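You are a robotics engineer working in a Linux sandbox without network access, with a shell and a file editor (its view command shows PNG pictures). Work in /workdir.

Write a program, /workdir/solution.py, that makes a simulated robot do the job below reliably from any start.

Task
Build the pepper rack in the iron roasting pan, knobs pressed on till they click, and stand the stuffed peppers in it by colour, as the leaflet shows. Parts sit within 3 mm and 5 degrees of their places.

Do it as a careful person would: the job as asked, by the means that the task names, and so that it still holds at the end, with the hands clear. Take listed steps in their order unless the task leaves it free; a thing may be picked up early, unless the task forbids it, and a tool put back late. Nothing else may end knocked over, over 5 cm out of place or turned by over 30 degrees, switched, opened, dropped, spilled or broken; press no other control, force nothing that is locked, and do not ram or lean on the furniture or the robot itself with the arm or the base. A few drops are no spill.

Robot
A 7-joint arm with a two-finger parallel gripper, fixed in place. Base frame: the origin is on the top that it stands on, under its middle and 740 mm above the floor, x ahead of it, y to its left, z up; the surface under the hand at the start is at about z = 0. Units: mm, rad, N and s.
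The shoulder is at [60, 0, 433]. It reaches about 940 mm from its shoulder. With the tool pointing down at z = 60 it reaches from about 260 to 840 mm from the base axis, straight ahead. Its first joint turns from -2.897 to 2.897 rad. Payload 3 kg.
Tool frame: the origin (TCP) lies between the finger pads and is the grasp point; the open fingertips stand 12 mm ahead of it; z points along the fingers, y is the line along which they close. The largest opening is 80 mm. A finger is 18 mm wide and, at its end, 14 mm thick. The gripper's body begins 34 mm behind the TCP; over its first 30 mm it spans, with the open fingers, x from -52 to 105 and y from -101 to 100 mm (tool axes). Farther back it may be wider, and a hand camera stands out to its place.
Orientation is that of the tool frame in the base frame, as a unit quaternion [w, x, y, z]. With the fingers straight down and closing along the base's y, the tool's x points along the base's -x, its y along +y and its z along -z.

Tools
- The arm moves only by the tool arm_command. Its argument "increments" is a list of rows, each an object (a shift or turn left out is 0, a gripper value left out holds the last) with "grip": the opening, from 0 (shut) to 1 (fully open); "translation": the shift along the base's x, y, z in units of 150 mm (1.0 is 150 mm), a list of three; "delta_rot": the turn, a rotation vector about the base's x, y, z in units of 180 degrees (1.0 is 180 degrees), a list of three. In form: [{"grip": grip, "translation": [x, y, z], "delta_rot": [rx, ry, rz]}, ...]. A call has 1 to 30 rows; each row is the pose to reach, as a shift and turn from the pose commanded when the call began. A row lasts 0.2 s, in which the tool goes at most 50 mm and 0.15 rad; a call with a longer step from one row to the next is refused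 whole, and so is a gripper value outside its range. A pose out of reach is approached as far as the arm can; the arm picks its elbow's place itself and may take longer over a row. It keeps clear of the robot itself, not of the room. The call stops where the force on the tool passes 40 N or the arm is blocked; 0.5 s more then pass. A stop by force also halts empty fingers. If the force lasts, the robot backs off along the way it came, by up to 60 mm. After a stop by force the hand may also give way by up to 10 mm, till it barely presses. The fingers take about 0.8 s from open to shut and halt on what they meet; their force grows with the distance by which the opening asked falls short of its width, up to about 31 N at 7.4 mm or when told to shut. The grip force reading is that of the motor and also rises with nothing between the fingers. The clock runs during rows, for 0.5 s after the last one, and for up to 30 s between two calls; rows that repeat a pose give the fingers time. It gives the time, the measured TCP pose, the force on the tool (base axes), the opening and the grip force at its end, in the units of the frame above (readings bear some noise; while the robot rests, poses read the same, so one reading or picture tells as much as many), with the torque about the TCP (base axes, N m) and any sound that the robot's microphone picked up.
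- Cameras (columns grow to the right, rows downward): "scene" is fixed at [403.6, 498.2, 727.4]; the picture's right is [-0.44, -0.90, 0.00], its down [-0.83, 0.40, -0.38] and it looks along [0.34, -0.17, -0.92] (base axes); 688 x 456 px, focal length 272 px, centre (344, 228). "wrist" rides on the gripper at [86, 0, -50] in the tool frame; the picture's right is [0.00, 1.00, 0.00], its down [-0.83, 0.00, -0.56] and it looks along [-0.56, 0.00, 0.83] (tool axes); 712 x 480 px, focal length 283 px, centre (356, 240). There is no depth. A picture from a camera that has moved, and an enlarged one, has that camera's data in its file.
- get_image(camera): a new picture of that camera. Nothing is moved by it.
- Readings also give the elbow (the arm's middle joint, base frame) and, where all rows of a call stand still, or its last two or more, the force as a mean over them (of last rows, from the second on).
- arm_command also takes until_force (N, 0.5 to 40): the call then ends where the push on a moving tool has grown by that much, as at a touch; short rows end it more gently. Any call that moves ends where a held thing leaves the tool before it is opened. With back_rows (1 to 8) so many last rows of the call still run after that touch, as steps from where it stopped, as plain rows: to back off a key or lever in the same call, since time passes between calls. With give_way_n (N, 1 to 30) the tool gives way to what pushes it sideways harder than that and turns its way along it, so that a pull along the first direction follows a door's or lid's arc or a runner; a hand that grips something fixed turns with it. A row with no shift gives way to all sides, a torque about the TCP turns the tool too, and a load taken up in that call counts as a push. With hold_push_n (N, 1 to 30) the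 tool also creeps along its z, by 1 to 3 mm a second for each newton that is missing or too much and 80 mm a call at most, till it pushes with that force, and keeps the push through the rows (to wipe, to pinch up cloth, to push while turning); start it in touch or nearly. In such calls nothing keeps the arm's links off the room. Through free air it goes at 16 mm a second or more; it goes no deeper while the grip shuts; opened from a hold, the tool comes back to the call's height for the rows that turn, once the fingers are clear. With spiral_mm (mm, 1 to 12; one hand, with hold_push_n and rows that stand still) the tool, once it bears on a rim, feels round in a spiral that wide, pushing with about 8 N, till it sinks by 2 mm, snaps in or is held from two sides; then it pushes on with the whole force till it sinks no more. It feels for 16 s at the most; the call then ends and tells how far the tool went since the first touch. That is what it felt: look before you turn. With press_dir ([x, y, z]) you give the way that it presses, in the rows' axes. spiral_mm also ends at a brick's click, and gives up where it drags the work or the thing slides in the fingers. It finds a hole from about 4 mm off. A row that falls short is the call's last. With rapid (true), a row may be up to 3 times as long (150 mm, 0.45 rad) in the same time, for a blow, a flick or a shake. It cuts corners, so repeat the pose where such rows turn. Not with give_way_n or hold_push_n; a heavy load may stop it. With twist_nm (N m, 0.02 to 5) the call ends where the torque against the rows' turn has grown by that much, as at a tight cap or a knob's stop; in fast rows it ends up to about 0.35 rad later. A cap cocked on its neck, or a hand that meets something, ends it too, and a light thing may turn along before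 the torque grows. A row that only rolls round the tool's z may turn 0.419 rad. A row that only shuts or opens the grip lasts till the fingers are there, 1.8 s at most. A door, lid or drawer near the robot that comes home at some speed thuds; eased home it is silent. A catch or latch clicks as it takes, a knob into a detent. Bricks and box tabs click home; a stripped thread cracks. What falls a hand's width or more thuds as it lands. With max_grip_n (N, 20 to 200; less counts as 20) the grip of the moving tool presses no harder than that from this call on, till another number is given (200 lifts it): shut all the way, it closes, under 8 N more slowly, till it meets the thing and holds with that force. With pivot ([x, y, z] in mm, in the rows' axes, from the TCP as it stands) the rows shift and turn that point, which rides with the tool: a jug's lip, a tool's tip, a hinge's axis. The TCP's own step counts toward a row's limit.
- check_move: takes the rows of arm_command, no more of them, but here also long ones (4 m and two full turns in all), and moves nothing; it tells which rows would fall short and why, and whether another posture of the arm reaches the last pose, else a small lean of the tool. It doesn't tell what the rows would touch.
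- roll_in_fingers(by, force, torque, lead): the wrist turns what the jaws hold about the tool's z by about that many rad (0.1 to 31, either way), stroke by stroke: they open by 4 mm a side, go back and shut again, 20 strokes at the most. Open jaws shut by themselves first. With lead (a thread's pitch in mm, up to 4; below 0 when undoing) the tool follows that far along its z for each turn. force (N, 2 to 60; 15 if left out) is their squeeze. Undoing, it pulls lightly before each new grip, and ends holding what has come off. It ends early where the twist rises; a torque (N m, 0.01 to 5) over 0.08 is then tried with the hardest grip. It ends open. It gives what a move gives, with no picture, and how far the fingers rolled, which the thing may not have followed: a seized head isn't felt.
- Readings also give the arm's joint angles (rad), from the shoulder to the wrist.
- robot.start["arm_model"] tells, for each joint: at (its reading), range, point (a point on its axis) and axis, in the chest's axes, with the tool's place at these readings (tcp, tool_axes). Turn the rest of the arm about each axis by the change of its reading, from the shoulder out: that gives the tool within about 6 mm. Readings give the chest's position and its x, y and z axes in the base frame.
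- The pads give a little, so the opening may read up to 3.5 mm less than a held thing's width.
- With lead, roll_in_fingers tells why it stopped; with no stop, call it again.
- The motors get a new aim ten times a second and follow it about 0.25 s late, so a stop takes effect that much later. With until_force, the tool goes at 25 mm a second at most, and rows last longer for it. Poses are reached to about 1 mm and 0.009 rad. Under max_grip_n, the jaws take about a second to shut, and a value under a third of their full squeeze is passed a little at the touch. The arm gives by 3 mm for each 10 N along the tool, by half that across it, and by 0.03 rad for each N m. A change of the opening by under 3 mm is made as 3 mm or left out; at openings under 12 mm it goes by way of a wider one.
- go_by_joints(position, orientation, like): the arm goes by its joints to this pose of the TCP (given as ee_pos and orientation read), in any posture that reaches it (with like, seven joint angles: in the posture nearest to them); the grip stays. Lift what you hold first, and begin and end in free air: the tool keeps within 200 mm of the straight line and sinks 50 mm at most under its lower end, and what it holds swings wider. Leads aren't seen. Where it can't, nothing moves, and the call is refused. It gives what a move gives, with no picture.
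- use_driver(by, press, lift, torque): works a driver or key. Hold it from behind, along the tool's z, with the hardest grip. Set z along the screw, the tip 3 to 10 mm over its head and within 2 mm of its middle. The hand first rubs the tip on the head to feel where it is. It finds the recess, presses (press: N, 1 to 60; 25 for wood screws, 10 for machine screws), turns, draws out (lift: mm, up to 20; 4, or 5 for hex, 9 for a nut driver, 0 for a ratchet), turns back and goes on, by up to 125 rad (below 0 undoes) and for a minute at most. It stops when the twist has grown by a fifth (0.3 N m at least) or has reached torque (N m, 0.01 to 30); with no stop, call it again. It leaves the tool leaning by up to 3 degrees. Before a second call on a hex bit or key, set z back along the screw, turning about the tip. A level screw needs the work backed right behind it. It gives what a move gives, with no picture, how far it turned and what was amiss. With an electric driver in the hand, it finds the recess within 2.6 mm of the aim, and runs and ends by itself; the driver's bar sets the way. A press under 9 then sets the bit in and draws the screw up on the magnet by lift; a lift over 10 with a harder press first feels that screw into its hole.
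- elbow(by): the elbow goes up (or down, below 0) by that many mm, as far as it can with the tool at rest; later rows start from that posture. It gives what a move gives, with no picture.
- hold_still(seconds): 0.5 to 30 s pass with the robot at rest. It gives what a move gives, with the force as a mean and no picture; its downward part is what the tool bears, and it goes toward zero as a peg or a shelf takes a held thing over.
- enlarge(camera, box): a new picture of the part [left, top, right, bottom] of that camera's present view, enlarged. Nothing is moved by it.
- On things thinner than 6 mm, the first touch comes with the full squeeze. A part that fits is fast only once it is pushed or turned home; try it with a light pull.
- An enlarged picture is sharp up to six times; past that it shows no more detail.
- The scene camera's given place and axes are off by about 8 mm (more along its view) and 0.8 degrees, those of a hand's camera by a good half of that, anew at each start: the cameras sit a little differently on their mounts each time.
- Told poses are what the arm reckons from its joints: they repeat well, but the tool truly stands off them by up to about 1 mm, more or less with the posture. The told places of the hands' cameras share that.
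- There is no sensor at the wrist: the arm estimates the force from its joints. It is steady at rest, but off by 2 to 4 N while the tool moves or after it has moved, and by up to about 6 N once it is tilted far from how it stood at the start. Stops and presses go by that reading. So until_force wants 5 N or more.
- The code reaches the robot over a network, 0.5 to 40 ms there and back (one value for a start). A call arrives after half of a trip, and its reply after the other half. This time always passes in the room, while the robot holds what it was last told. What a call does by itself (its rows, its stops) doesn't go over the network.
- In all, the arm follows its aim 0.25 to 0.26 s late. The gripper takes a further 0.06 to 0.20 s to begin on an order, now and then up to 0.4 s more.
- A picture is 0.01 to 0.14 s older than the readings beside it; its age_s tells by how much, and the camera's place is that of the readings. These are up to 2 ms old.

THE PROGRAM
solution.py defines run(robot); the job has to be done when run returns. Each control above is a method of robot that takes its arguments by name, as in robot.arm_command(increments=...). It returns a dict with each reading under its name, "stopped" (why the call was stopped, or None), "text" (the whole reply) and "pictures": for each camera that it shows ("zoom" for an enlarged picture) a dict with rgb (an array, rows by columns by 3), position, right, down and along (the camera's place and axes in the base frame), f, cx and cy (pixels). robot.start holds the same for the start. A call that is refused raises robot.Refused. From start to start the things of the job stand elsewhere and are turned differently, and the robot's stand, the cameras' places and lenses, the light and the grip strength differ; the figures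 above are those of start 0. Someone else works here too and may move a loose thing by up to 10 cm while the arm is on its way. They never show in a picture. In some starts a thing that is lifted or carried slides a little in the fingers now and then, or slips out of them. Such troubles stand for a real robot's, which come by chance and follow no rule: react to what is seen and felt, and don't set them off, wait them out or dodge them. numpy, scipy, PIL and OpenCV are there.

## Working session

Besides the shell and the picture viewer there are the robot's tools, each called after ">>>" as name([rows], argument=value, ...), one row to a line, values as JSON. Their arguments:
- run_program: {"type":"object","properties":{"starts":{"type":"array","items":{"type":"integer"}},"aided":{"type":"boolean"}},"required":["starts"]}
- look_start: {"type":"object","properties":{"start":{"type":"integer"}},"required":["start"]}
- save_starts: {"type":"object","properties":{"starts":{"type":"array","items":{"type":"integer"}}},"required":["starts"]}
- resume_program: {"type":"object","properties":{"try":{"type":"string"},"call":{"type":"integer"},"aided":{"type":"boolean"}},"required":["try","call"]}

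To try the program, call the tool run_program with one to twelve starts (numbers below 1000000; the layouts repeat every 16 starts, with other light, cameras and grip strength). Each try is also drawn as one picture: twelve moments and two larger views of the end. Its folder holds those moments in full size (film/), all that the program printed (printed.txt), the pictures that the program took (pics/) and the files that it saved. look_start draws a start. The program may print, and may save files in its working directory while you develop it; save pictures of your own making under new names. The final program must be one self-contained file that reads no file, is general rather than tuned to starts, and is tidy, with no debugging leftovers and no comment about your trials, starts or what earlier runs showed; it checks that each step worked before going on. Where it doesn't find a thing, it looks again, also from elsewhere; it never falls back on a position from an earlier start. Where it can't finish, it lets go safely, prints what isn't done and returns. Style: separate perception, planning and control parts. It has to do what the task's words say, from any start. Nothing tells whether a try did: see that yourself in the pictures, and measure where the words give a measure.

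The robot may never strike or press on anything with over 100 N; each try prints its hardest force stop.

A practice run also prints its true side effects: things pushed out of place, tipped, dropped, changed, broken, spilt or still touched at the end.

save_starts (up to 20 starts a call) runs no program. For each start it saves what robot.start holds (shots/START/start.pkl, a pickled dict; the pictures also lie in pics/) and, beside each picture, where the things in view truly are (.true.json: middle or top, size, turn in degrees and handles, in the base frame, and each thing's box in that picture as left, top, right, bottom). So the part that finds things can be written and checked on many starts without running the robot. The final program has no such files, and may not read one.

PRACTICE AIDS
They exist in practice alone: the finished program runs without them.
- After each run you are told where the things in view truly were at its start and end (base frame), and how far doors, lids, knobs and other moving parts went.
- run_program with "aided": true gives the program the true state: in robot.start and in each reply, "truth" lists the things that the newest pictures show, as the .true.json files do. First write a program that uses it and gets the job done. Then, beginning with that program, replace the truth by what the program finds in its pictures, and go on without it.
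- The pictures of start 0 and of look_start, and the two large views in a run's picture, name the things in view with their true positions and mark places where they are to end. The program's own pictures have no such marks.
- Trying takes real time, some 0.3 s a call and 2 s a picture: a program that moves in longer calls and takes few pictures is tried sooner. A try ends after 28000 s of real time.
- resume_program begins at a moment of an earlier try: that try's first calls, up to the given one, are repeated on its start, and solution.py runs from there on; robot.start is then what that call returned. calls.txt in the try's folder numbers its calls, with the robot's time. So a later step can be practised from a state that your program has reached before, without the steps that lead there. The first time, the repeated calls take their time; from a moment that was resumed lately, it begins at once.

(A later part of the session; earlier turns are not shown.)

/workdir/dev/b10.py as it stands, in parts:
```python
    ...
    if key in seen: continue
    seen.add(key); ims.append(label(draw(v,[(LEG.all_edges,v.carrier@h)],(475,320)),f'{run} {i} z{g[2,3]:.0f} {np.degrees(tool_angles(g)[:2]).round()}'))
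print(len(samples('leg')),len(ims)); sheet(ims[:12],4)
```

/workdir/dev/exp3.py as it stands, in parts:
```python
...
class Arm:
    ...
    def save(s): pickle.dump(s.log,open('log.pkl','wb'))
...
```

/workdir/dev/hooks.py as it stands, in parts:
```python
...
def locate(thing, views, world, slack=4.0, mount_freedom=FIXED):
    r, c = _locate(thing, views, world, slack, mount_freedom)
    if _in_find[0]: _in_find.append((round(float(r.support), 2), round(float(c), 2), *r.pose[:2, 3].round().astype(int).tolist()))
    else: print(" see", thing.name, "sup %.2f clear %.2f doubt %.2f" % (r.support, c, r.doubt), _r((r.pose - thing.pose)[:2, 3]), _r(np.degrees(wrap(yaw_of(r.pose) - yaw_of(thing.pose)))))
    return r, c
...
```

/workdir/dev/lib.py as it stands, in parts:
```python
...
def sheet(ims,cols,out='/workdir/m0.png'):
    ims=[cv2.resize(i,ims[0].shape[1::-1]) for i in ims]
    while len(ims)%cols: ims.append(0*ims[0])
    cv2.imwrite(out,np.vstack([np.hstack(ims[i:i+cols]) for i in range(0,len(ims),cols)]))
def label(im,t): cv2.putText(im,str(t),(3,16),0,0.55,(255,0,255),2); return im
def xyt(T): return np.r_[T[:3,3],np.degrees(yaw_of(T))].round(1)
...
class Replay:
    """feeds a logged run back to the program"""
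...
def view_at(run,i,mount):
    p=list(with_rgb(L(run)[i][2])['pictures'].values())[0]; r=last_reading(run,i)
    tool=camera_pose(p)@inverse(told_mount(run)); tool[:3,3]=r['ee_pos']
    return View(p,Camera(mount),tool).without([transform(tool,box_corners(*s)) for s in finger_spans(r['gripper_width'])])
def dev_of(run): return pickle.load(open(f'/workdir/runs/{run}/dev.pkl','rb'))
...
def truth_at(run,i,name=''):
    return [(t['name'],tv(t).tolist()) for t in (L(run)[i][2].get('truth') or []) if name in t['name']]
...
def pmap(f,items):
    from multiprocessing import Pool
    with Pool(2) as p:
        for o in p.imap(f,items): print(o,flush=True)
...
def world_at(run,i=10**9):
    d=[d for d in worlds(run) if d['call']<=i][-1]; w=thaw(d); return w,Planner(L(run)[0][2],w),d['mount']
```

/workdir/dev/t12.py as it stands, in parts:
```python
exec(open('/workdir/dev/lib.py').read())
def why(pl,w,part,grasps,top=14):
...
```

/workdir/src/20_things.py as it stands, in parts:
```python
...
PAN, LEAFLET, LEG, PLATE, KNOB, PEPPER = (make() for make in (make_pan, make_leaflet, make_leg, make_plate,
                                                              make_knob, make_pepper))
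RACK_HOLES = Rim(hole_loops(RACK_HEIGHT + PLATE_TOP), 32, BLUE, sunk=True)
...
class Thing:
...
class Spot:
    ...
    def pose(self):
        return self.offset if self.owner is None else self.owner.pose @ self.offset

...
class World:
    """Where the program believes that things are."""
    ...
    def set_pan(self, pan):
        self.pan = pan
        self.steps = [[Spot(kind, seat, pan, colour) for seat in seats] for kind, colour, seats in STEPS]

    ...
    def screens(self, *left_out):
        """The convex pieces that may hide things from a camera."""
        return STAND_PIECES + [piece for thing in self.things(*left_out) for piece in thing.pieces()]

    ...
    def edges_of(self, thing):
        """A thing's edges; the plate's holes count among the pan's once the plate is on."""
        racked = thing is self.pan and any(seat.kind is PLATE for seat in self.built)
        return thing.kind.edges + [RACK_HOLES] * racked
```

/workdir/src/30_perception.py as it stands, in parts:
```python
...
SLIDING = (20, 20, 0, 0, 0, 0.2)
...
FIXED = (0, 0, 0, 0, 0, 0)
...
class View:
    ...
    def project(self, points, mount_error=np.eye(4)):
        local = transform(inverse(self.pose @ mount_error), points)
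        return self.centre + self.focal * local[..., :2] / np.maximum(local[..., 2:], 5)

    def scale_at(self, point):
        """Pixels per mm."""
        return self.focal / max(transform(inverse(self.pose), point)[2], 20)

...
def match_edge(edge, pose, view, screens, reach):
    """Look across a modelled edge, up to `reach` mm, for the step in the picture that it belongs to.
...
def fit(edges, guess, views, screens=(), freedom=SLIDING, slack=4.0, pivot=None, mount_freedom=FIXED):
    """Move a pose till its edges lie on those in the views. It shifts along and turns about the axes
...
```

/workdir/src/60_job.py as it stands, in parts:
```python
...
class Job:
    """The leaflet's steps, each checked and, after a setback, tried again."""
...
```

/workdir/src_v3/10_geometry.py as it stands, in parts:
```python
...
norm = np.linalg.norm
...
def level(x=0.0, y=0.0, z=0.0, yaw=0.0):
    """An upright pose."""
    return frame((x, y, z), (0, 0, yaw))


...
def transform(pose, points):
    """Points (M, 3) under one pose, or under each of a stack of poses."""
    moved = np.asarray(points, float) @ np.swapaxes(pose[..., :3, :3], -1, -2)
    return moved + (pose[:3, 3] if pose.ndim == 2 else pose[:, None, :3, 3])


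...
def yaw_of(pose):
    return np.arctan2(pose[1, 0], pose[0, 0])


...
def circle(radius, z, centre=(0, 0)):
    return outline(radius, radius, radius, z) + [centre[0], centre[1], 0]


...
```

```bash
cd /workdir; cat dev/lib.py | head -220; echo ------; cat dev/hooks.py dev/spy.py dev/drop.py dev/cfg.py
```

```text
import glob,pickle,json,os,time,sys
import numpy as np
for _f in sorted(glob.glob('/workdir/src/*.py')): exec(compile(open(_f).read(),_f,'exec'))
np.set_printoptions(suppress=True,linewidth=200,precision=2)
def draw(view,items,size=None):
    im=view.rgb[:,:,::-1].copy(); im[view.mask==0]=(im[view.mask==0]*0.6+[60,0,60]).astype(np.uint8)
    for edges,pose in items:
        for e in edges:
            P,_=e.trace(pose,view)
            for u in view.project(transform(pose,P)):
                if abs(u).max()<3000: cv2.circle(im,tuple((u*16).astype(int).tolist()),12,(255,255,0),-1,cv2.LINE_AA,4)
    return im if size is None else cv2.resize(im,size,interpolation=cv2.INTER_AREA)
def sheet(ims,cols,out='/workdir/m0.png'):
    ims=[cv2.resize(i,ims[0].shape[1::-1]) for i in ims]
    while len(ims)%cols: ims.append(0*ims[0])
    cv2.imwrite(out,np.vstack([np.hstack(ims[i:i+cols]) for i in range(0,len(ims),cols)]))
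def label(im,t): cv2.putText(im,str(t),(3,16),0,0.55,(255,0,255),2); return im
def xyt(T): return np.r_[T[:3,3],np.degrees(yaw_of(T))].round(1)
def load_log(run):
    run="/workdir/runs/"+run
    log=pickle.load(open(run+'/log.pkl','rb')); files=sorted((f for f in glob.glob(run+'/pics/*.png')),key=lambda f:int(os.path.basename(f).split('_')[0]))
    files=[f for f in files if not os.path.basename(f).startswith('000_')]
    k=0
    for i,(n,kw,r) in enumerate(log):
        for c,p in (r.get('pictures') or {}).items():
            if i==0: p['file']=f'{run}/pics/000_{c}.png'
            else: p['file']=files[k]; k+=1
    return log
def with_rgb(r):
    r=dict(r)
    if r.get('pictures'): r['pictures']={c:dict(p,rgb=cv2.imread(p['file'])[:,:,::-1].copy()) for c,p in r['pictures'].items()}
    return r
class EndOfLog(BaseException): pass
class Replay:
    """feeds a logged run back to the program"""
    class Refused(Exception): pass
    def __init__(s,run,stop=None):
        s.log=load_log(run); s.i=0; s.start=with_rgb(s.log[0][2]); s.stop=stop or len(s.log)
    def __getattr__(s,name):
        def call(**kw):
            s.i+=1
            if s.i>=min(s.stop,len(s.log)): raise EndOfLog
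            n,k,r=s.log[s.i]
            if n!=name: raise EndOfLog(f'diverged at {s.i}: {name} for {n}')
            if 'refused' in r: raise s.Refused(r['refused'])
            return with_rgb(r)
        return call
def pics(run,idx,cols=3,size=(534,360),out='/workdir/m0.png'):
    log=load_log(run); ims=[]
    for i in idx:
        for p in (log[i][2].get('pictures') or {}).values(): ims.append(label(cv2.resize(cv2.imread(p['file']),size,interpolation=cv2.INTER_AREA),i))
    sheet(ims,cols,out)
def calls(run,a=0,b=None):
    for i,(n,kw,r) in list(enumerate(load_log(run)))[a:b]:
        if n in('get_image','enlarge'): print(i,n); continue
        o={k:v for k,v in kw.items() if k not in('increments','position','orientation','like')}
        print(i,n[:8],len(kw.get('increments',[])),o or '',r.get('time_s'),r.get('ee_pos'),r.get('wrist_force'),r.get('gripper_width'),r.get('heard') or '',(r.get('stopped') or r.get('refused') or '')[:150],[k for k in r if k.startswith('out of')] or '', r['text'][:120] if n=='check_move' else '')
_LOGS={}
def L(run):
    if run not in _LOGS: _LOGS[run]=load_log(run)
    return _LOGS[run]
def last_reading(run,i):
    return next(r for n,k,r in L(run)[i::-1] if 'ee_pos' in r)
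def told_mount(run):
    s=L(run)[0][2]; tool=frame(s['ee_pos'],Rotation.from_matrix(np.transpose(s['arm_model']['tool_axes'])).as_rotvec())
    return inverse(tool)@camera_pose(s['pictures']['wrist'])
def view_at(run,i,mount):
    p=list(with_rgb(L(run)[i][2])['pictures'].values())[0]; r=last_reading(run,i)
    tool=camera_pose(p)@inverse(told_mount(run)); tool[:3,3]=r['ee_pos']
    return View(p,Camera(mount),tool).without([transform(tool,box_corners(*s)) for s in finger_spans(r['gripper_width'])])
def dev_of(run): return pickle.load(open(f'/workdir/runs/{run}/dev.pkl','rb'))
KINDS={k.name:k for k in(LEG,PLATE,KNOB,PEPPER)}
def tv(t): return np.r_[t['centre'],t.get('yaw') or 0,t.get('tilt') or 0]
def truth_at(run,i,name=''):
    return [(t['name'],tv(t).tolist()) for t in (L(run)[i][2].get('truth') or []) if name in t['name']]
def truth_moves(run,name='',limit=25):
    """places of things that were not seen before"""
    seen={}; n=0
    for i,(c,k,r) in enumerate(L(run)):
        for t in r.get('truth') or []:
            p=tv(t); old=seen.setdefault(t['name'],[])
            if name in t['name'] and all(norm(p[:3]-o[:3])>3 or abs(p[4]-o[4])>3 for o in old):
                old.append(p)
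                if i>0 and n<limit: n+=1; print(' ',i,t['name'],p)
TRUE_NAME={'leg':'rack leg','plate':'holed plate','knob':'wooden knob','pepper':'stuffed pepper','pan':'iron roasting pan'}
CENTRE_Z={'leg':30,'plate':6.5,'knob':16,'pepper':35,'pan':10}
def pose_of(r):
    w,x,y,z=r['orientation']; return frame(r['ee_pos'],Rotation.from_quat([x,y,z,w]).as_rotvec())
def carries(run):
    """for each spell in which something is held: rows of (call, part centre in a level frame at the TCP, yaw from heading, tilt)"""
    out=[]; cur=None
    for i,(n,k,r) in enumerate(L(run)):
        if 'ee_pos' not in r: continue
        if r['finger_force']>8 and r['gripper_width']>3:
            T=pose_of(r); ts=[t for t in r.get('truth') or [] if t['name'] in list(TRUE_NAME.values())[:4]]
            if not ts: continue
            t=min(ts,key=lambda t:norm(tv(t)[:3]-T[:3,3]+[0,0,15])); p=tv(t)
            if norm(p[:3]-T[:3,3])>45: continue
            h=tool_angles(T)[0]; loc=transform(inverse(level(*T[:3,3],h)),p[:3])
            if cur is None: cur=(t['name'],[]); out.append(cur)
            cur[1].append(np.r_[i,loc,np.degrees(wrap(np.radians(p[3])-h)),p[4],r['gripper_width']])
        elif r['finger_force']<4 or r['gripper_width']<3: cur=None
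    return [(n,np.array(a)) for n,a in out]
def slides(run,lim=1.9):
    for n,a in carries(run):
        d=a[:,1:]-a[0,1:]; d[:,3]=(d[:,3]+90)%180-90
        if n in('stuffed pepper','wooden knob'): d[:,3]=0
        big=(np.abs(d[:,:3]).max(1)>lim+0.5)|(np.abs(d[:,3:5]).max(1)>lim+0.2)
        if big.any(): j=big.argmax(); print(' ',run,n,'calls',int(a[0,0]),int(a[j-1,0]),int(a[j,0]),int(a[-1,0]),'first',d[j].round(1),'last',d[-1].round(1))
RUNS=['014_start0','016_start1','016_start2','014_start3','014_start5','016_start22','015_start7','016_start24','009_start9','014_start10','016_start11','016_start12','009_start13','015_start14','014_start15']
def image_calls(run): return [i for i,(n,k,r) in enumerate(L(run)) if n=='get_image' and 'wrist' in r['pictures']]
def views_from(run,idx,cam):
    vs=[view_at(run,i,cam.mount) for i in idx]
    for v in vs: v.camera=cam
    return vs
def calibrated(run):
    """camera, scan views, close views and a world with pan and plate, from a logged survey (cached)"""
    f=f'/workdir/dev/cal_{run}.pkl'; cam=Camera(told_mount(run)); idx=image_calls(run)
    vs=views_from(run,idx[:8],cam); cs=views_from(run,idx[8:13],cam) if run[:3]>'013' else []; w=World()
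    if not os.path.exists(f):
        lm=PAN.least_merit; PAN.least_merit=.3
        (pan,r),=find(PAN,vs,w,(250,0),620,mount_freedom=MOUNT_ERROR); cam.mount=cam.mount@r.mount_error; w.set_pan(pan); PAN.least_merit=lm
        (plate,r),=find(PLATE,vs,w,(250,0),620,mount_freedom=MOUNT_ERROR); cam.mount=cam.mount@r.mount_error
        r,c=locate(plate,cs+vs,w,9,MOUNT_ERROR); cam.mount=cam.mount@r.mount_error
        pickle.dump((cam.mount,locate(pan,vs,w,6)[0].pose,r.pose),open(f,'wb'))
    cam.mount,a,b=pickle.load(open(f,'rb')); w=World(); w.set_pan(Thing(PAN,a)); w.add(Thing(PLATE,b))
    return cam,vs,cs,w
def pmap(f,items):
    from multiprocessing import Pool
    with Pool(2) as p:
        for o in p.imap(f,items): print(o,flush=True)
def thaw(d):
    """a World from the plain data that the hooks dump"""
    w=World(); w.set_pan(Thing(PAN,d['pan'])); w.leaflet=Thing(LEAFLET,d['leaflet']); w.board=d['board']
    for n,p in d['homes']: w.add(Thing(KINDS[n],p))
    w.holders.append(BOARD.under(w.board)); seats=[s for st in w.steps for s in st]
    w.loose=[Thing(KINDS[n],p,c) for n,p,c in d['loose']]; w.lost=[Thing(KINDS[n],p,c) for n,p,c in d['lost']]
    for i in d['built']: w.built[seats[i]]=Thing(seats[i].kind,seats[i].pose,seats[i].colour)
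    return w
def worlds(run): return pickle.load(open(f'/workdir/runs/{run}/worlds.pkl','rb'))
def world_at(run,i=10**9):
    d=[d for d in worlds(run) if d['call']<=i][-1]; w=thaw(d); return w,Planner(L(run)[0][2],w),d['mount']
------

# ---- practice only: prints the measures behind each decision
DEV = []
def _r(a, n=1): return np.round(a, n).tolist()
_locate = locate
_in_find = [0]
def locate(thing, views, world, slack=4.0, mount_freedom=FIXED):
    r, c = _locate(thing, views, world, slack, mount_freedom)
    if _in_find[0]: _in_find.append((round(float(r.support), 2), round(float(c), 2), *r.pose[:2, 3].round().astype(int).tolist()))
    else: print(" see", thing.name, "sup %.2f clear %.2f doubt %.2f" % (r.support, c, r.doubt), _r((r.pose - thing.pose)[:2, 3]), _r(np.degrees(wrap(yaw_of(r.pose) - yaw_of(thing.pose)))))
    return r, c
_find = find
def find(kind, views, world, centre, radius, count=1, *a, **k):
    _in_find[:] = [1]
    try: found = _find(kind, views, world, centre, radius, count, *a, **k)
    finally: _in_find[0] = 0
    print("find", kind.name, len(found), "of", count, [(t.colour or "")[:1] + str(t.pose[:3, 3].round().astype(int).tolist()) for t, _ in found], "|", _in_find[1:count + 4])
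    return found
_fih = fit_in_hand
def fit_in_hand(hold, view):
    r = _fih(hold, view); tool = view.carrier
    pivot = level(*tool[:3, 3], tool_angles(tool)[0]); ch = inverse(pivot) @ r.pose @ inverse(tool @ hold.taken) @ pivot
    print(" hand", hold.part.name, "sup %.2f doubt %.2f" % (r.support, r.doubt), _r(ch[:3, 3]), _r(np.degrees(turn_between(np.eye(4), ch))))
    DEV.append((len(LOG) - 1, hold.part.kind.name, hold.taken, view.camera.mount, hold.grasp.play, tool, r.pose))
    return r
def _d(kind, T): return f"{transform(T, kind.middle).round().astype(int).tolist()} az{np.degrees(np.arctan2(T[1,2],T[0,2])):.0f} tilt{np.degrees(tilt_of(T)):.0f}"
_refit = refit
_in_ff = [0]
def refit(part, views, world, slack):
    r, c = _refit(part, views, world, slack)
    if _in_ff[0]: _in_ff.append(f"{r.support:.2f}/{c:.2f}{_d(part.kind, r.pose)}")
    else: print(" refit", part.name, "sup %.2f clear %.2f doubt %.2f ev %.0f" % (r.support, c, r.doubt, r.evidence), _d(part.kind, r.pose), len(views))
    return r, c
_ff = find_fallen
def find_fallen(part, views, world, centre, radius, ceiling):
    _in_ff[:] = [1]
    try: found = _ff(part, views, world, centre, radius, ceiling)
    finally: _in_ff[0] = 0
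    print("fallen", part.name, radius, len(found), " ".join(_in_ff[1:4]))
    return found
_take = Job.take
def _take2(self, t):
    g = t.grasp
    print("TAKE", t.part.name, round(t.cost, 1), _r(np.degrees(polar(t.pick)[3:6]), 0), _r(np.degrees(polar(t.place)[3:5]), 0), _r(g.tool[:3, 3]), "" if g in t.part.kind.grasps else f"phi{np.degrees(tool_angles(g.tool)[1]):.0f} slant{g.slant is not None} to {_d(t.part.kind, t.spot.pose)}", self.arm.reading["time_s"])
    _take(self, t)
Job.take = _take2
_let = Job.let_go
def _let2(self, spot, final):
    print(" seated", _r((self.arm.pose - self.placing(spot))[:3, 3]), self.arm.sounds, final)
    _let(self, spot, final)
Job.let_go = _let2
WORLDS = []
_advance = Job.advance
def _advance2(self, seats):
    w = self.world; every = [s for st in w.steps for s in st]; f = lambda ts: [(t.kind.name, t.pose, t.colour) for t in ts]
    WORLDS.append(dict(call=len(LOG) - 1, pan=w.pan.pose, leaflet=w.leaflet.pose, board=w.board, homes=[(s.kind.name, s.pose) for s in w.homes],
                       loose=f(w.loose), lost=f(w.lost), built=[every.index(s) for s in w.built], mount=self.scout.eyes.camera.mount))
    return _advance(self, seats)
Job.advance = _advance2
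_run0 = run
def run(robot):
    try: _run0(robot)
    finally:
        robot.get_image(camera="scene"); _pk.dump(DEV, open("dev.pkl", "wb")); _pk.dump(WORLDS, open("worlds.pkl", "wb"))


# ---- practice only: logs every call and hides the truth from the program
import pickle as _pk, traceback as _tb, time as _tm
_real_run = run
LOG = []
class _Spy:
    def __init__(s, robot):
        s._r = robot; s.Refused = robot.Refused
        s.start = {k: v for k, v in robot.start.items() if k != "truth"}
        s._keep("start", {}, robot.start)
    def _keep(s, name, kw, r):
        r = dict(r)
        if r.get("pictures"):
            r["pictures"] = {c: {k: v for k, v in dict(p).items() if k != "rgb"} for c, p in r["pictures"].items()}
        LOG.append((name, kw, r))
    def __getattr__(s, name):
        def call(**kw):
            try: r = getattr(s._r, name)(**kw)
            except s.Refused as e:
                LOG.append((name, kw, {"refused": str(e)})); raise
            s._keep(name, kw, r)
            return {k: v for k, v in r.items() if k != "truth"}
        return call
def run(robot):
    import sys, io, contextlib
    class Tee(io.TextIOBase):
        def write(s, t):
            if t.strip() and (not LINES or LINES[-1].endswith("\n")): LINES.append(f"[{len(LOG)-1}] ")
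            LINES.append(t); return len(t)
    LINES = []
    t0 = _tm.process_time()
    try:
        with contextlib.redirect_stdout(Tee()):
            _real_run(_Spy(robot))
    except Exception:
        LINES.append(_tb.format_exc())
    finally:
        _pk.dump(LOG, open("log.pkl", "wb"))
        text = "".join(LINES); open("out.txt", "w").write(text)
        print("cpu", round(_tm.process_time() - t0), "calls", len(LOG), "|".join(l[:70] for l in text.splitlines() if "etback" in l or "Giving" in l or "Error" in l or "is built" in l)[-300:])

# ---- practice only: lets parts fall on purpose
_deliver = Job.deliver
_plan = {}
def _deliver2(self, wished, seats):
    arm, hold = self.arm, self.world.hold
    if not _plan:
        rng = _plan["rng"] = np.random.default_rng(int(abs(arm.robot.start["ee_pos"][0] * 1000)) + SEED)
        _plan["when"] = {int(rng.integers(*span)) for span in SPANS}
    rng, n = _plan["rng"], len(self.world.built)
    if wished is not None and n in _plan["when"]:
        _plan["when"].remove(n)
        goal = raised(self.planner.placings(hold, wished)[0], hold.part.kind.hover)
        route = next(self.planner.routes(arm.aim, goal, arm.opening, self.mover.load))
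        k = 0 if rng.random() < 0.55 else int(rng.integers(0, len(route)))
        if k: arm.follow(route[:k])
        way = np.r_[rng.normal(size=2), 0]; way *= rng.uniform(5, 16) / norm(way)
        print("DROP", hold.part.name, k, "of", len(route), _r(arm.aim[:3, 3], 0))
        rows = np.array([frame(way * s + (0, 0, -2 * abs(s))) @ arm.aim for s in (1, 2, 1, 0)])
        arm.command(rows, min(80, hold.grasp.width + 8) if hold.part.kind is not PLATE else 80)
        arm.grip(hold.grasp.opening)
        raise Setback("dropped on purpose")
    return _deliver(self, wished, seats)
Job.deliver = _deliver2
SEED = 1
SPANS = [(0, 2), (3, 5), (5, 10), (10, 16)]
```

```bash
cd /workdir; cat dev/t13.py; echo -----; cat dev/t14.py; echo ----; cat dev/ed.py; ls runs | tail -30 | tr '\n' ' '
```

```text
exec(open('/workdir/dev/t9.py').read().split('def one')[0])
LAY=['016_start1','016_start2','014_start3','014_start5','016_start22','015_start7','016_start24','014_start10','016_start11','016_start12','015_start14','014_start15','014_start0']
def toppled(w,p,side,along,yaw):
    base=p.pose@level(0,along,0,np.pi*side+yaw)
    tip=transform(base,(56,0,-4)); on=w.holders and BOARD.under(w.board).distance(tip)<0
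    off,z,tilt=(27,11,106) if on else (35,6,112)
    return base@frame((off,0,z),(0,np.radians(tilt),0))@level(z=-30)
def one(a):
    run,k,side=a; rng=np.random.default_rng([int(run.split('start')[1]),k,side,SEED]); t0=time.time()
    w=world_of(run); pl=Planner(L(run)[0][2],w); pre=play(w,pl,k,3) if k else []
    t=next_transfer(pl,w,w.open_seats()); p=t.part
    if not any(s.bears(p) for s in w.homes): return f'{run} {k} {side} skip'
    p.pose=toppled(w,p,side,rng.uniform(-18,18),rng.normal()*0.03)
    n=len(pl.picks(p,p.pose,LEG.fallen.grasps))
    o=play(w,pl,2,7)
    return f'{run} {k} {side} picks {n} '+' '.join(o)+f' {time.time()-t0:.0f}s'
SEED=0
if __name__=='__main__': pmap(one,[(r,k,s) for r in (sys.argv[1:] or LAY) for k in (0,1) for s in (0,1)])
-----
exec(open('/workdir/dev/t13.py').read().split("if __name__")[0])
exec(open('/workdir/dev/t12.py').read().split('if __name__')[0].split('\n',1)[1])
for run,k,side in eval(sys.argv[1]):
    rng=np.random.default_rng([int(run.split('start')[1]),k,side,SEED])
    w=world_of(run); pl=Planner(L(run)[0][2],w); pre=play(w,pl,k,3) if k else []
    t=next_transfer(pl,w,w.open_seats()); p=t.part
    p.pose=toppled(w,p,side,rng.uniform(-18,18),rng.normal()*0.03)
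    if k==0: play(w,pl,1,2)
    print(run,k,side,p.middle.round(),np.degrees(tilt_of(p.pose)).round(),[q.middle.round() for q in w.built.values()],len(pl.picks(p,p.pose,LEG.fallen.grasps))); why(pl,w,p,LEG.fallen.grasps,5)
----
def edit(p,pairs):
    p='/workdir/'+p; s=open(p).read()
    for a,b in pairs:
        if isinstance(a,tuple):
            i=s.index(a[0]); j=s.index(a[1],i) if a[1] else len(s); s=s[:i]+b+s[j:]
        else:
            assert s.count(a)==1,(p,a,s.count(a)); s=s.replace(a,b)
    open(p,'w').write(s)
016_start11 016_start12 016_start2 016_start22 016_start24 017_start1 017_start11 017_start12 017_start13 017_start4 017_start6 017_start8 017_start9 018_start1 018_start11 018_start12 018_start2 018_start8 019_start13 019_start18 019_start2 019_start4 019_start6 019_start9 020_start0 020_start1 020_start10 020_start11 020_start3 020_start7 
```

```bash
cd /workdir; cat runs/019_*/out.txt runs/020_*/out.txt runs/018_*/out.txt | grep "see pan" | python -c "
import sys,re,numpy as np
a=np.array([[float(x) for x in re.findall(r'-?\d+\.?\d*',l.split('see pan')[1])] for l in sys.stdin])
print(len(a)); sh=np.hypot(a[:,3],a[:,4])+np.abs(np.radians(a[:,5]))*130
print('sup',np.percentile(a[:,0],[1,5,10,25,50,75])); print('doubt',np.percentile(a[:,2],[50,75,90,95,99])); print('shift',np.percentile(sh,[50,75,90,95,99]))
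strong=(a[:,0]>.85)&(a[:,2]<.25); weak=(a[:,0]>.65)&(sh<2)
print(strong.mean(),(strong|weak).mean())
print(np.c_[a,sh][~(strong|weak)|(sh>2)].round(2))
"
```

```text
692
sup [0.5   0.62  0.691 0.85  0.96  0.99 ]
doubt [0.11 0.17 0.33 0.41 0.54]
shift [0.36831416 0.77001337 1.34043411 1.81107703 3.68835056]
0.6228323699421965 0.930635838150289
[[  1.     0.9    0.11 -11.2    2.2    0.6   12.78]
 [  0.51   0.79   0.13   1.    -1.3    0.1    1.87]
 [  0.54   0.79   0.12   1.2   -0.5    0.2    1.75]
 [  0.64   0.78   0.09  -0.4    0.7   -0.2    1.26]
 [  0.99   0.9    0.11   1.7    0.7    0.1    2.07]
 [  0.44   0.79   0.25  -0.7   -0.3    0.3    1.44]
 [  1.     0.9    0.11   0.9    1.4    0.3    2.35]
 [  0.62   0.84   0.1    0.2   -0.     0.     0.2 ]
 [  1.     0.88   0.11  -2.1   -1.7   -0.     2.7 ]
 [  0.81   0.     0.09   1.1   -1.1    0.2    2.01]
 [  0.62   0.     0.08  -0.6   -0.3    0.1    0.9 ]
 [  0.58   0.76   0.09   0.2   -0.2   -0.     0.28]
 [  0.62   0.76   0.09   0.4    0.    -0.     0.4 ]
 [  0.54   0.     0.51   0.2    1.8    0.     1.81]
 [  0.54   0.     0.51   0.2    1.8    0.     1.81]
 [  0.54   0.     0.51   0.2    1.8    0.     1.81]
 [  0.54   0.     0.51   0.2    1.8    0.     1.81]
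 [  0.54   0.     0.51   0.2    1.8    0.     1.81]
 [  0.54   0.     0.51   0.2    1.8    0.     1.81]
 [  0.54   0.     0.51   0.2    1.8    0.     1.81]
 [  0.54   0.     0.51   0.2    1.8    0.     1.81]
 [  0.54   0.     0.51   0.2    1.8    0.     1.81]
 [  0.54   0.     0.51   0.2    1.8    0.     1.81]
 [  0.54   0.     0.51   0.2    1.8    0.     1.81]
 [  0.54   0.     0.51   0.2    1.8    0.     1.81]
 [  0.54   0.     0.51   0.2    1.8    0.     1.81]
 [  1.     0.9    0.12   1.9    1.4    0.     2.36]
 [  0.96   0.81   0.11   1.7    2.5   -0.     3.02]
 [  1.     0.82   1.16   1.3    1.5    0.1    2.21]
 [  0.96   0.9    0.15   1.2    2.     0.6    3.69]
 [  0.61   0.78   0.09   0.5   -0.5   -0.     0.71]
 [  0.61   0.76   0.09   0.3    0.3   -0.     0.42]
 [  0.78   0.71   0.39   3.6   -0.8    0.     3.69]
 [  0.9    0.68   0.18  -0.2    2.2   -0.1    2.44]
 [  0.84   0.83   0.19   7.2    1.7   -0.     7.4 ]
 [  0.85   0.55   0.16   5.8    1.3    0.     5.94]
 [  0.97   0.9    0.16   1.1    2.7    0.8    4.73]
 [  0.64   0.79   0.18  -1.1    1.1    0.3    2.24]
 [  0.24   0.05   0.37  -1.6   -8.2    5.4   20.61]
 [  1.     0.9    0.13   2.     1.2    0.2    2.79]
 [  0.61   0.39   0.15  -0.5    0.    -0.     0.5 ]
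 [  0.5    0.37   0.25  -0.6   -1.     0.     1.17]
 [  0.62   0.43   0.15  -0.2   -0.2    0.1    0.51]
 [  0.45   0.37   0.53   2.8    1.9    0.1    3.61]
 [  0.6    0.39   0.15  -0.2   -0.2    0.1    0.51]
 [  0.5    0.39   0.32   0.1   -0.4    0.1    0.64]
 [  0.62   0.4    0.15  -0.3   -0.2    0.     0.36]
 [  0.5    0.38   0.32   0.1   -0.4    0.1    0.64]
 [  0.62   0.39   0.15   0.2   -0.3    0.     0.36]
 [  0.54   0.37   0.35   0.2   -0.     0.1    0.43]
 [  0.62   0.39   0.15  -0.3   -0.4    0.2    0.95]
 [  0.43   0.39   0.56   3.3    2.     0.3    4.54]
 [  0.62   0.29   0.15  -0.6    0.2    0.4    1.54]
 [  0.56   0.79   0.12   0.5   -1.1   -0.2    1.66]
 [  0.61   0.79   0.12   0.5   -0.9   -0.1    1.26]
 [  0.48   0.78   0.14   1.3   -1.8    0.     2.22]
 [  0.5    0.79   0.12   0.9   -1.4    0.1    1.89]
 [  0.65   0.     0.09  -0.9    0.3    0.     0.95]]
```

```bash
cd /workdir; grep -H "see pan" runs/019_*/out.txt runs/020_*/out.txt runs/018_*/out.txt | awk '$5<0.66' | cut -c6-110 | awk -F/ '{c[$1]++; if(c[$1]<=4) print}'; grep -n "see pan" runs/020_start11/out.txt | head -30
```

```text
019_start13/out.txt:[278]  see pan sup 0.51 clear 0.79 doubt 0.13 [1.0, -1.3] 0.1
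019_start13/out.txt:[289]  see pan sup 0.54 clear 0.79 doubt 0.12 [1.2, -0.5] 0.2
019_start13/out.txt:[383]  see pan sup 0.64 clear 0.78 doubt 0.09 [-0.4, 0.7] -0.2
019_start18/out.txt:[628]  see pan sup 0.44 clear 0.79 doubt 0.25 [-0.7, -0.3] 0.3
019_start2/out.txt:[199]  see pan sup 0.62 clear 0.84 doubt 0.10 [0.2, -0.0] 0.0
019_start2/out.txt:[313]  see pan sup 0.62 clear 0.00 doubt 0.08 [-0.6, -0.3] 0.1
019_start2/out.txt:[424]  see pan sup 0.58 clear 0.76 doubt 0.09 [0.2, -0.2] -0.0
019_start2/out.txt:[453]  see pan sup 0.62 clear 0.76 doubt 0.09 [0.4, 0.0] -0.0
020_start10/out.txt:[230]  see pan sup 0.61 clear 0.78 doubt 0.09 [0.5, -0.5] -0.0
020_start10/out.txt:[601]  see pan sup 0.61 clear 0.76 doubt 0.09 [0.3, 0.3] -0.0
018_start11/out.txt:[418]  see pan sup 0.64 clear 0.79 doubt 0.18 [-1.1, 1.1] 0.3
018_start11/out.txt:[421]  see pan sup 0.24 clear 0.05 doubt 0.37 [-1.6, -8.2] 5.4
018_start2/out.txt:[173]  see pan sup 0.61 clear 0.39 doubt 0.15 [-0.5, 0.0] -0.0
018_start2/out.txt:[176]  see pan sup 0.50 clear 0.37 doubt 0.25 [-0.6, -1.0] 0.0
018_start2/out.txt:[210]  see pan sup 0.62 clear 0.43 doubt 0.15 [-0.2, -0.2] 0.1
018_start2/out.txt:[213]  see pan sup 0.45 clear 0.37 doubt 0.53 [2.8, 1.9] 0.1
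018_start8/out.txt:[233]  see pan sup 0.62 clear 0.29 doubt 0.15 [-0.6, 0.2] 0.4
018_start8/out.txt:[321]  see pan sup 0.56 clear 0.79 doubt 0.12 [0.5, -1.1] -0.2
018_start8/out.txt:[334]  see pan sup 0.61 clear 0.79 doubt 0.12 [0.5, -0.9] -0.1
018_start8/out.txt:[424]  see pan sup 0.48 clear 0.78 doubt 0.14 [1.3, -1.8] 0.0
7:[38]  see pan sup 1.00 clear 0.91 doubt 0.13 [0.9, 0.8] 0.1
13:[61]  see pan sup 0.84 clear 0.78 doubt 0.14 [0.5, 0.5] -0.0
20:[95]  see pan sup 1.00 clear 0.88 doubt 0.16 [-0.5, -0.3] -0.0
30:[160]  see pan sup 0.78 clear 0.71 doubt 0.39 [3.6, -0.8] 0.0
32:[164]  see pan sup 0.73 clear 0.73 doubt 0.44 [0.6, -0.4] 0.1
38:[196]  see pan sup 0.90 clear 0.68 doubt 0.18 [-0.2, 2.2] -0.1
41:[205]  see pan sup 0.90 clear 0.65 doubt 0.15 [-0.1, 0.0] 0.0
47:[237]  see pan sup 0.90 clear 0.64 doubt 0.21 [0.2, 0.1] -0.0
50:[246]  see pan sup 0.90 clear 0.62 doubt 0.16 [0.1, -0.1] -0.0
56:[280]  see pan sup 0.91 clear 0.64 doubt 0.16 [0.1, 0.2] 0.0
59:[289]  see pan sup 0.89 clear 0.64 doubt 0.20 [-0.0, -0.2] -0.0
66:[329]  see pan sup 0.84 clear 0.83 doubt 0.19 [7.2, 1.7] -0.0
68:[333]  see pan sup 0.85 clear 0.55 doubt 0.16 [5.8, 1.3] 0.0
70:[337]  see pan sup 0.87 clear 0.65 doubt 0.15 [-0.8, -0.1] 0.0
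72:[341]  see pan sup 0.87 clear 0.60 doubt 0.14 [0.1, -0.2] -0.0
74:[345]  see pan sup 0.87 clear 0.62 doubt 0.15 [-0.0, 0.0] 0.0
76:[349]  see pan sup 0.87 clear 0.62 doubt 0.15 [0.0, -0.0] -0.0
78:[353]  see pan sup 0.88 clear 0.62 doubt 0.15 [0.0, -0.0] -0.0
```

```bash
cd /workdir; cat > /tmp/a.py <<'E'
exec(open('/workdir/dev/lib.py').read())
ims=[]
for run,i in (('019_start13',278),('019_start2',424),('018_start8',424),('019_start18',628),('019_start2',313),('020_start11',329)):
    w,pl,m=world_at(run,i); v=view_at(run,i,m)
    tr=[t for j in range(i,0,-1) for t in truth_at(run,j,'roasting')][0]
    r,c=locate(w.pan,[v],w,3); r2,_=locate(w.pan,[v],w,10)
    print(run,i,round(r.support,2),round(r.evidence),round(r2.evidence),xyt(r.pose),xyt(r2.pose),xyt(w.pan.pose),tr[1])
    im=v.rgb[:,:,::-1].copy()
    for e in w.edges_of(w.pan):
        P,f,n,s=match_edge(e,r.pose,v,w.screens(w.pan),1)
        u=v.project(transform(r.pose,P)); miss=((u-f)*n).sum(1)
        for a,b in zip(u,miss): cv2.circle(im,tuple(a.astype(int).tolist()),2,(0,255,0) if abs(b)<max(1,.5*v.scale_at(r.pose[:3,3])) else (0,0,255),-1)
    ims.append(label(im,f'{run} {i}'))
sheet([cv2.resize(i,(534,360),interpolation=cv2.INTER_AREA) for i in ims],3)
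E
OMP_NUM_THREADS=1 python /tmp/a.py | cut -c1-220
```

```text
Traceback (most recent call last):
  File "/tmp/a.py", line 4, in <module>
    w,pl,m=world_at(run,i); v=view_at(run,i,m)
           ~~~~~~~~^^^^^^^
  File "<string>", line 142, in world_at
  File "<string>", line 140, in worlds
FileNotFoundError: [Errno 2] No such file or directory: '/workdir/runs/019_start13/worlds.pkl'
```

View /workdir/m0.png

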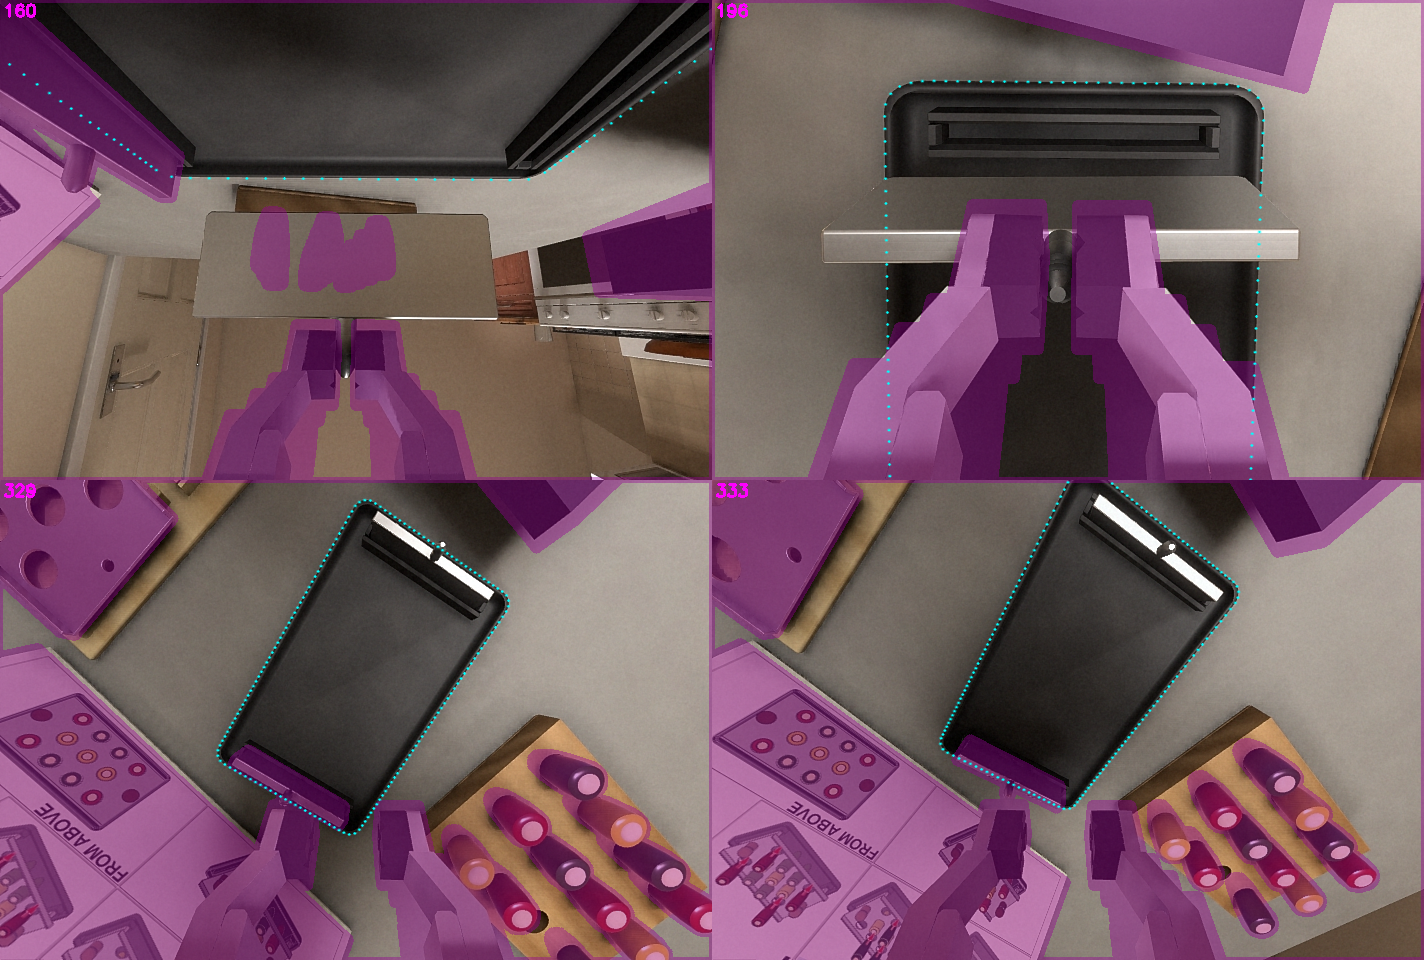

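```bash
cd /workdir; cat > /tmp/a.py <<'E'
exec(open('/workdir/dev/lib.py').read())
ims=[]
for run,i in (('019_start13',278),('019_start2',424),('018_start8',424),('019_start18',628),('019_start2',313),('020_start10',230)):
    m=dev_of(run)[0][3]; v=view_at(run,i,m); w=World()
    tr=[t for j in range(i,0,-1) for t in truth_at(run,j,'roasting')][0][1]
    w.set_pan(Thing(PAN,level(tr[0],tr[1],0,np.radians(tr[3]))))
    for st in w.steps[:2]:
        for s in st: w.built[s]=Thing(s.kind,s.pose)
    r,c=locate(w.pan,[v],w,3); r2,_=locate(w.pan,[v],w,10)
    print(run,i,round(r.support,2),round(r.evidence),round(r2.evidence),xyt(r.pose),xyt(r2.pose),tr)
    im=v.rgb[:,:,::-1].copy()
    for e in w.edges_of(w.pan):
        P,f,n,s=match_edge(e,r.pose,v,w.screens(w.pan),1)
        u=v.project(transform(r.pose,P)); miss=((u-f)*n).sum(1)
        for a,b in zip(u,miss): cv2.circle(im,tuple(a.astype(int).tolist()),2,(0,255,0) if abs(b)<max(1,.5*v.scale_at(r.pose[:3,3])) else (0,0,255),-1)
    ims.append(label(im,f'{run} {i}'))
sheet([cv2.resize(i,(534,360),interpolation=cv2.INTER_AREA) for i in ims],3)
E
OMP_NUM_THREADS=1 python /tmp/a.py | cut -c1-220
```

```text
019_start13 278 0.57 57 56 [ 533.4  135.5    0.  -130.7] [ 533.4  135.5    0.  -130.7] [534.0, 135.0, 10.0, -131.0, 0.0]
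019_start2 424 0.57 52 51 [ 397.2   -1.     0.  -141.4] [ 397.2   -1.     0.  -141.4] [396.0, 0.0, 10.0, -141.0, 0.0]
018_start8 424 0.38 16 68 [ 555.6  146.8    0.  -136.1] [ 554.5  148.5    0.  -136.2] [555.0, 148.0, 10.0, -136.0, 0.0]
019_start18 628 0.56 55 55 [ 396.3   -0.3    0.  -141. ] [ 396.3   -0.2    0.  -141. ] [396.0, 0.0, 10.0, -141.0, 0.0]
019_start2 313 0.81 65 65 [ 397.    -1.     0.  -141.2] [ 397.    -1.     0.  -141.2] [396.0, 0.0, 10.0, -141.0, 0.0]
020_start10 230 0.52 15 15 [ 492.2 -109.7    0.   -46. ] [ 492.2 -109.6    0.   -46. ] [492.0, -109.0, 10.0, -46.0, 0.0]
```

View /workdir/m0.png

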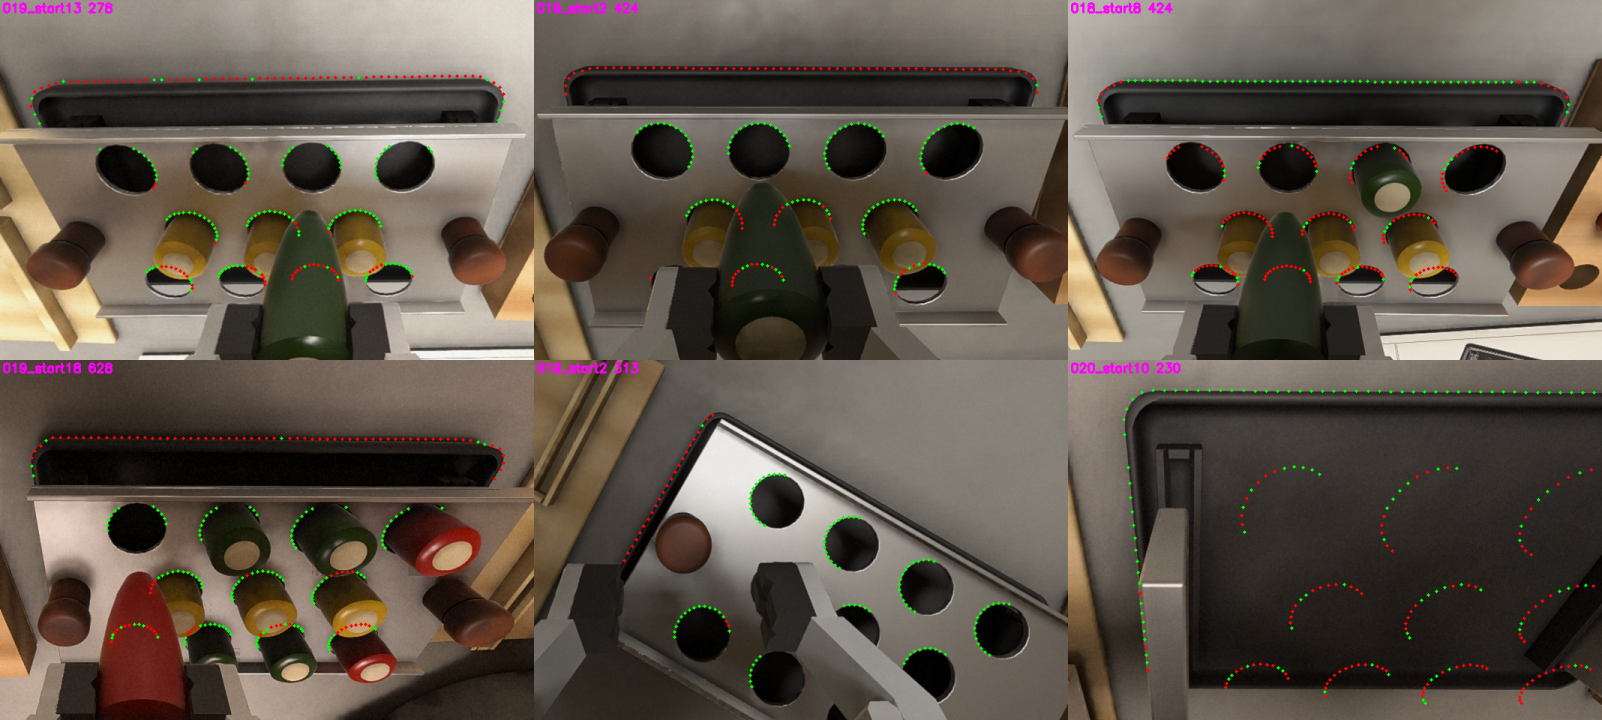

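```bash
cd /workdir; cat > dev/r1.py <<'E'
exec(open('/workdir/dev/lib.py').read())
_locate=locate
def one(run_):
    out=[]; rp=Replay(run_)
    def loc(thing,views,world,slack=4.0,mount_freedom=FIXED):
        r,c=_locate(thing,views,world,slack,mount_freedom)
        if thing is world.pan and len(world.edges_of(thing))>1:
            h=fit([RACK_HOLES],thing.pose,views,world.screens(thing),SLIDING,3)
            tr=[t for j in range(rp.i,0,-1) for t in truth_at(run_,j,'holed')][0][1]
            out.append(np.r_[rp.i,r.support,r.doubt,norm(r.pose[:2,3]-tr[:2]),h.support,h.doubt,h.evidence,norm(h.pose[:2,3]-tr[:2]),h.pose[:2,3],np.degrees(yaw_of(h.pose))])
        return r,c
    globals()['locate']=loc
    import io,contextlib
    try:
        with contextlib.redirect_stdout(io.StringIO()): Job(rp).run()
    except EndOfLog as e: print(run_,'end',e)
    a=np.array(out); np.save(f'/tmp/r1_{run_}.npy',a)
    if not len(a): return run_
    a[:,-3:]-=np.median(a[:,-3:],0)
    bad=(a[:,4]<.8)|(a[:,5]>.3)|(np.abs(a[:,-3:]).max(1)>1.0)
    return f'{run_} n {len(a)} med {np.median(a,0)[1:8]} sd {a[:,-3:].std(0)}\n{a[bad]}'
pmap(one,sys.argv[1:])
E
time OMP_NUM_THREADS=1 python dev/r1.py 019_start13 019_start2 019_start18 019_start4 019_start6 019_start9 | cut -c1-200 | head -70
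```

```text
019_start13 n 40 med [ 0.87  0.12  0.82  0.98  0.1  75.6   0.76] sd [0.67 0.21 0.46]
[[458.     0.9    0.44   1.77   1.     0.81   7.7    0.9    0.11   0.17  -0.04]
 [458.     0.92   0.36   1.62   0.54   0.53   9.52   3.32   3.08  -0.65  -2.12]
 [458.     0.89   0.36   1.82   0.52   0.46   9.64   3.11   2.87  -0.78  -2.02]]
019_start2
019_start18
019_start4 n 39 med [ 0.97  0.11  0.53  0.99  0.11 64.3   0.54] sd [0.22 0.21 0.06]
[[453.     1.     0.26   0.55   1.     0.46  10.5    0.56   0.    -0.02   0.01]
 [453.     1.     0.27   0.53   1.     0.77  10.5    0.58   0.12  -0.05  -0.06]
 [453.     1.     0.24   0.52   1.     0.51  11.9    0.54   0.    -0.     0.03]
 [453.     1.     0.24   0.52   1.     0.51  11.9    0.54   0.     0.     0.03]
 [453.     1.     0.24   0.52   1.     0.51  11.9    0.54   0.     0.     0.03]
 [453.     1.     0.24   0.52   1.     0.51  11.9    0.54   0.    -0.     0.03]
 [453.     1.     0.24   0.52   1.     0.51  11.9    0.54   0.    -0.     0.03]
 [453.     1.     0.24   0.52   1.     0.51  11.9    0.54   0.    -0.     0.03]
 [453.     1.     0.24   0.52   1.     0.51  11.9    0.54   0.     0.     0.03]
 [453.     1.     0.24   0.52   1.     0.51  11.9    0.54  -0.    -0.     0.03]
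 [453.     1.     0.24   0.52   1.     0.51  11.9    0.54   0.     0.     0.03]
 [453.     1.     0.24   0.52   1.     0.51  11.9    0.54   0.    -0.     0.03]
 [453.     1.     0.24   0.52   1.     0.51  11.9    0.54   0.     0.     0.03]]
019_start6 n 40 med [ 0.98  0.1   0.81  1.    0.09 86.1   1.09] sd [0.25 0.27 0.04]
[[151.     1.     0.09   0.6    1.     0.09 126.7    0.6    0.45   1.33   0.15]
 [460.     0.98   0.22   0.94   1.     0.43   5.6    1.09   0.     0.     0.  ]]
019_start9 n 39 med [ 0.96  0.1   1.01  0.99  0.11 73.4   1.07] sd [0.31 0.24 0.04]
[[206.     0.74   0.09   1.51   0.74   0.09  61.3    1.51   0.33   0.32   0.04]
 [450.     1.     0.29   0.92   1.     0.32  11.2    0.85  -0.31  -0.04   0.  ]
 [450.     1.     0.29   0.92   1.     0.32  11.2    0.85  -0.31  -0.04   0.  ]
 [450.     1.     0.29   0.92   1.     0.32  11.2    0.85  -0.31  -0.04   0.  ]
 [450.     1.     0.29   0.92   1.     0.32  11.2    0.85  -0.31  -0.04   0.  ]
 [450.     1.     0.29   0.92   1.     0.32  11.2    0.85  -0.3   -0.04   0.  ]
 [450.     1.     0.29   0.92   1.     0.32  11.2    0.85  -0.31  -0.04   0.  ]
 [450.     1.     0.29   0.92   1.     0.32  11.2    0.85  -0.31  -0.04   0.  ]
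 [450.     1.     0.29   0.92   1.     0.32  11.2    0.85  -0.31  -0.04   0.  ]
 [450.     1.     0.29   0.92   1.     0.32  11.2    0.85  -0.31  -0.04   0.  ]]
019_start2 end diverged at 275: check_move for arm_command
019_start18 end diverged at 133: arm_command for check_move
real	2m50.834s
user	5m9.808s
sys	0m2.464s
```

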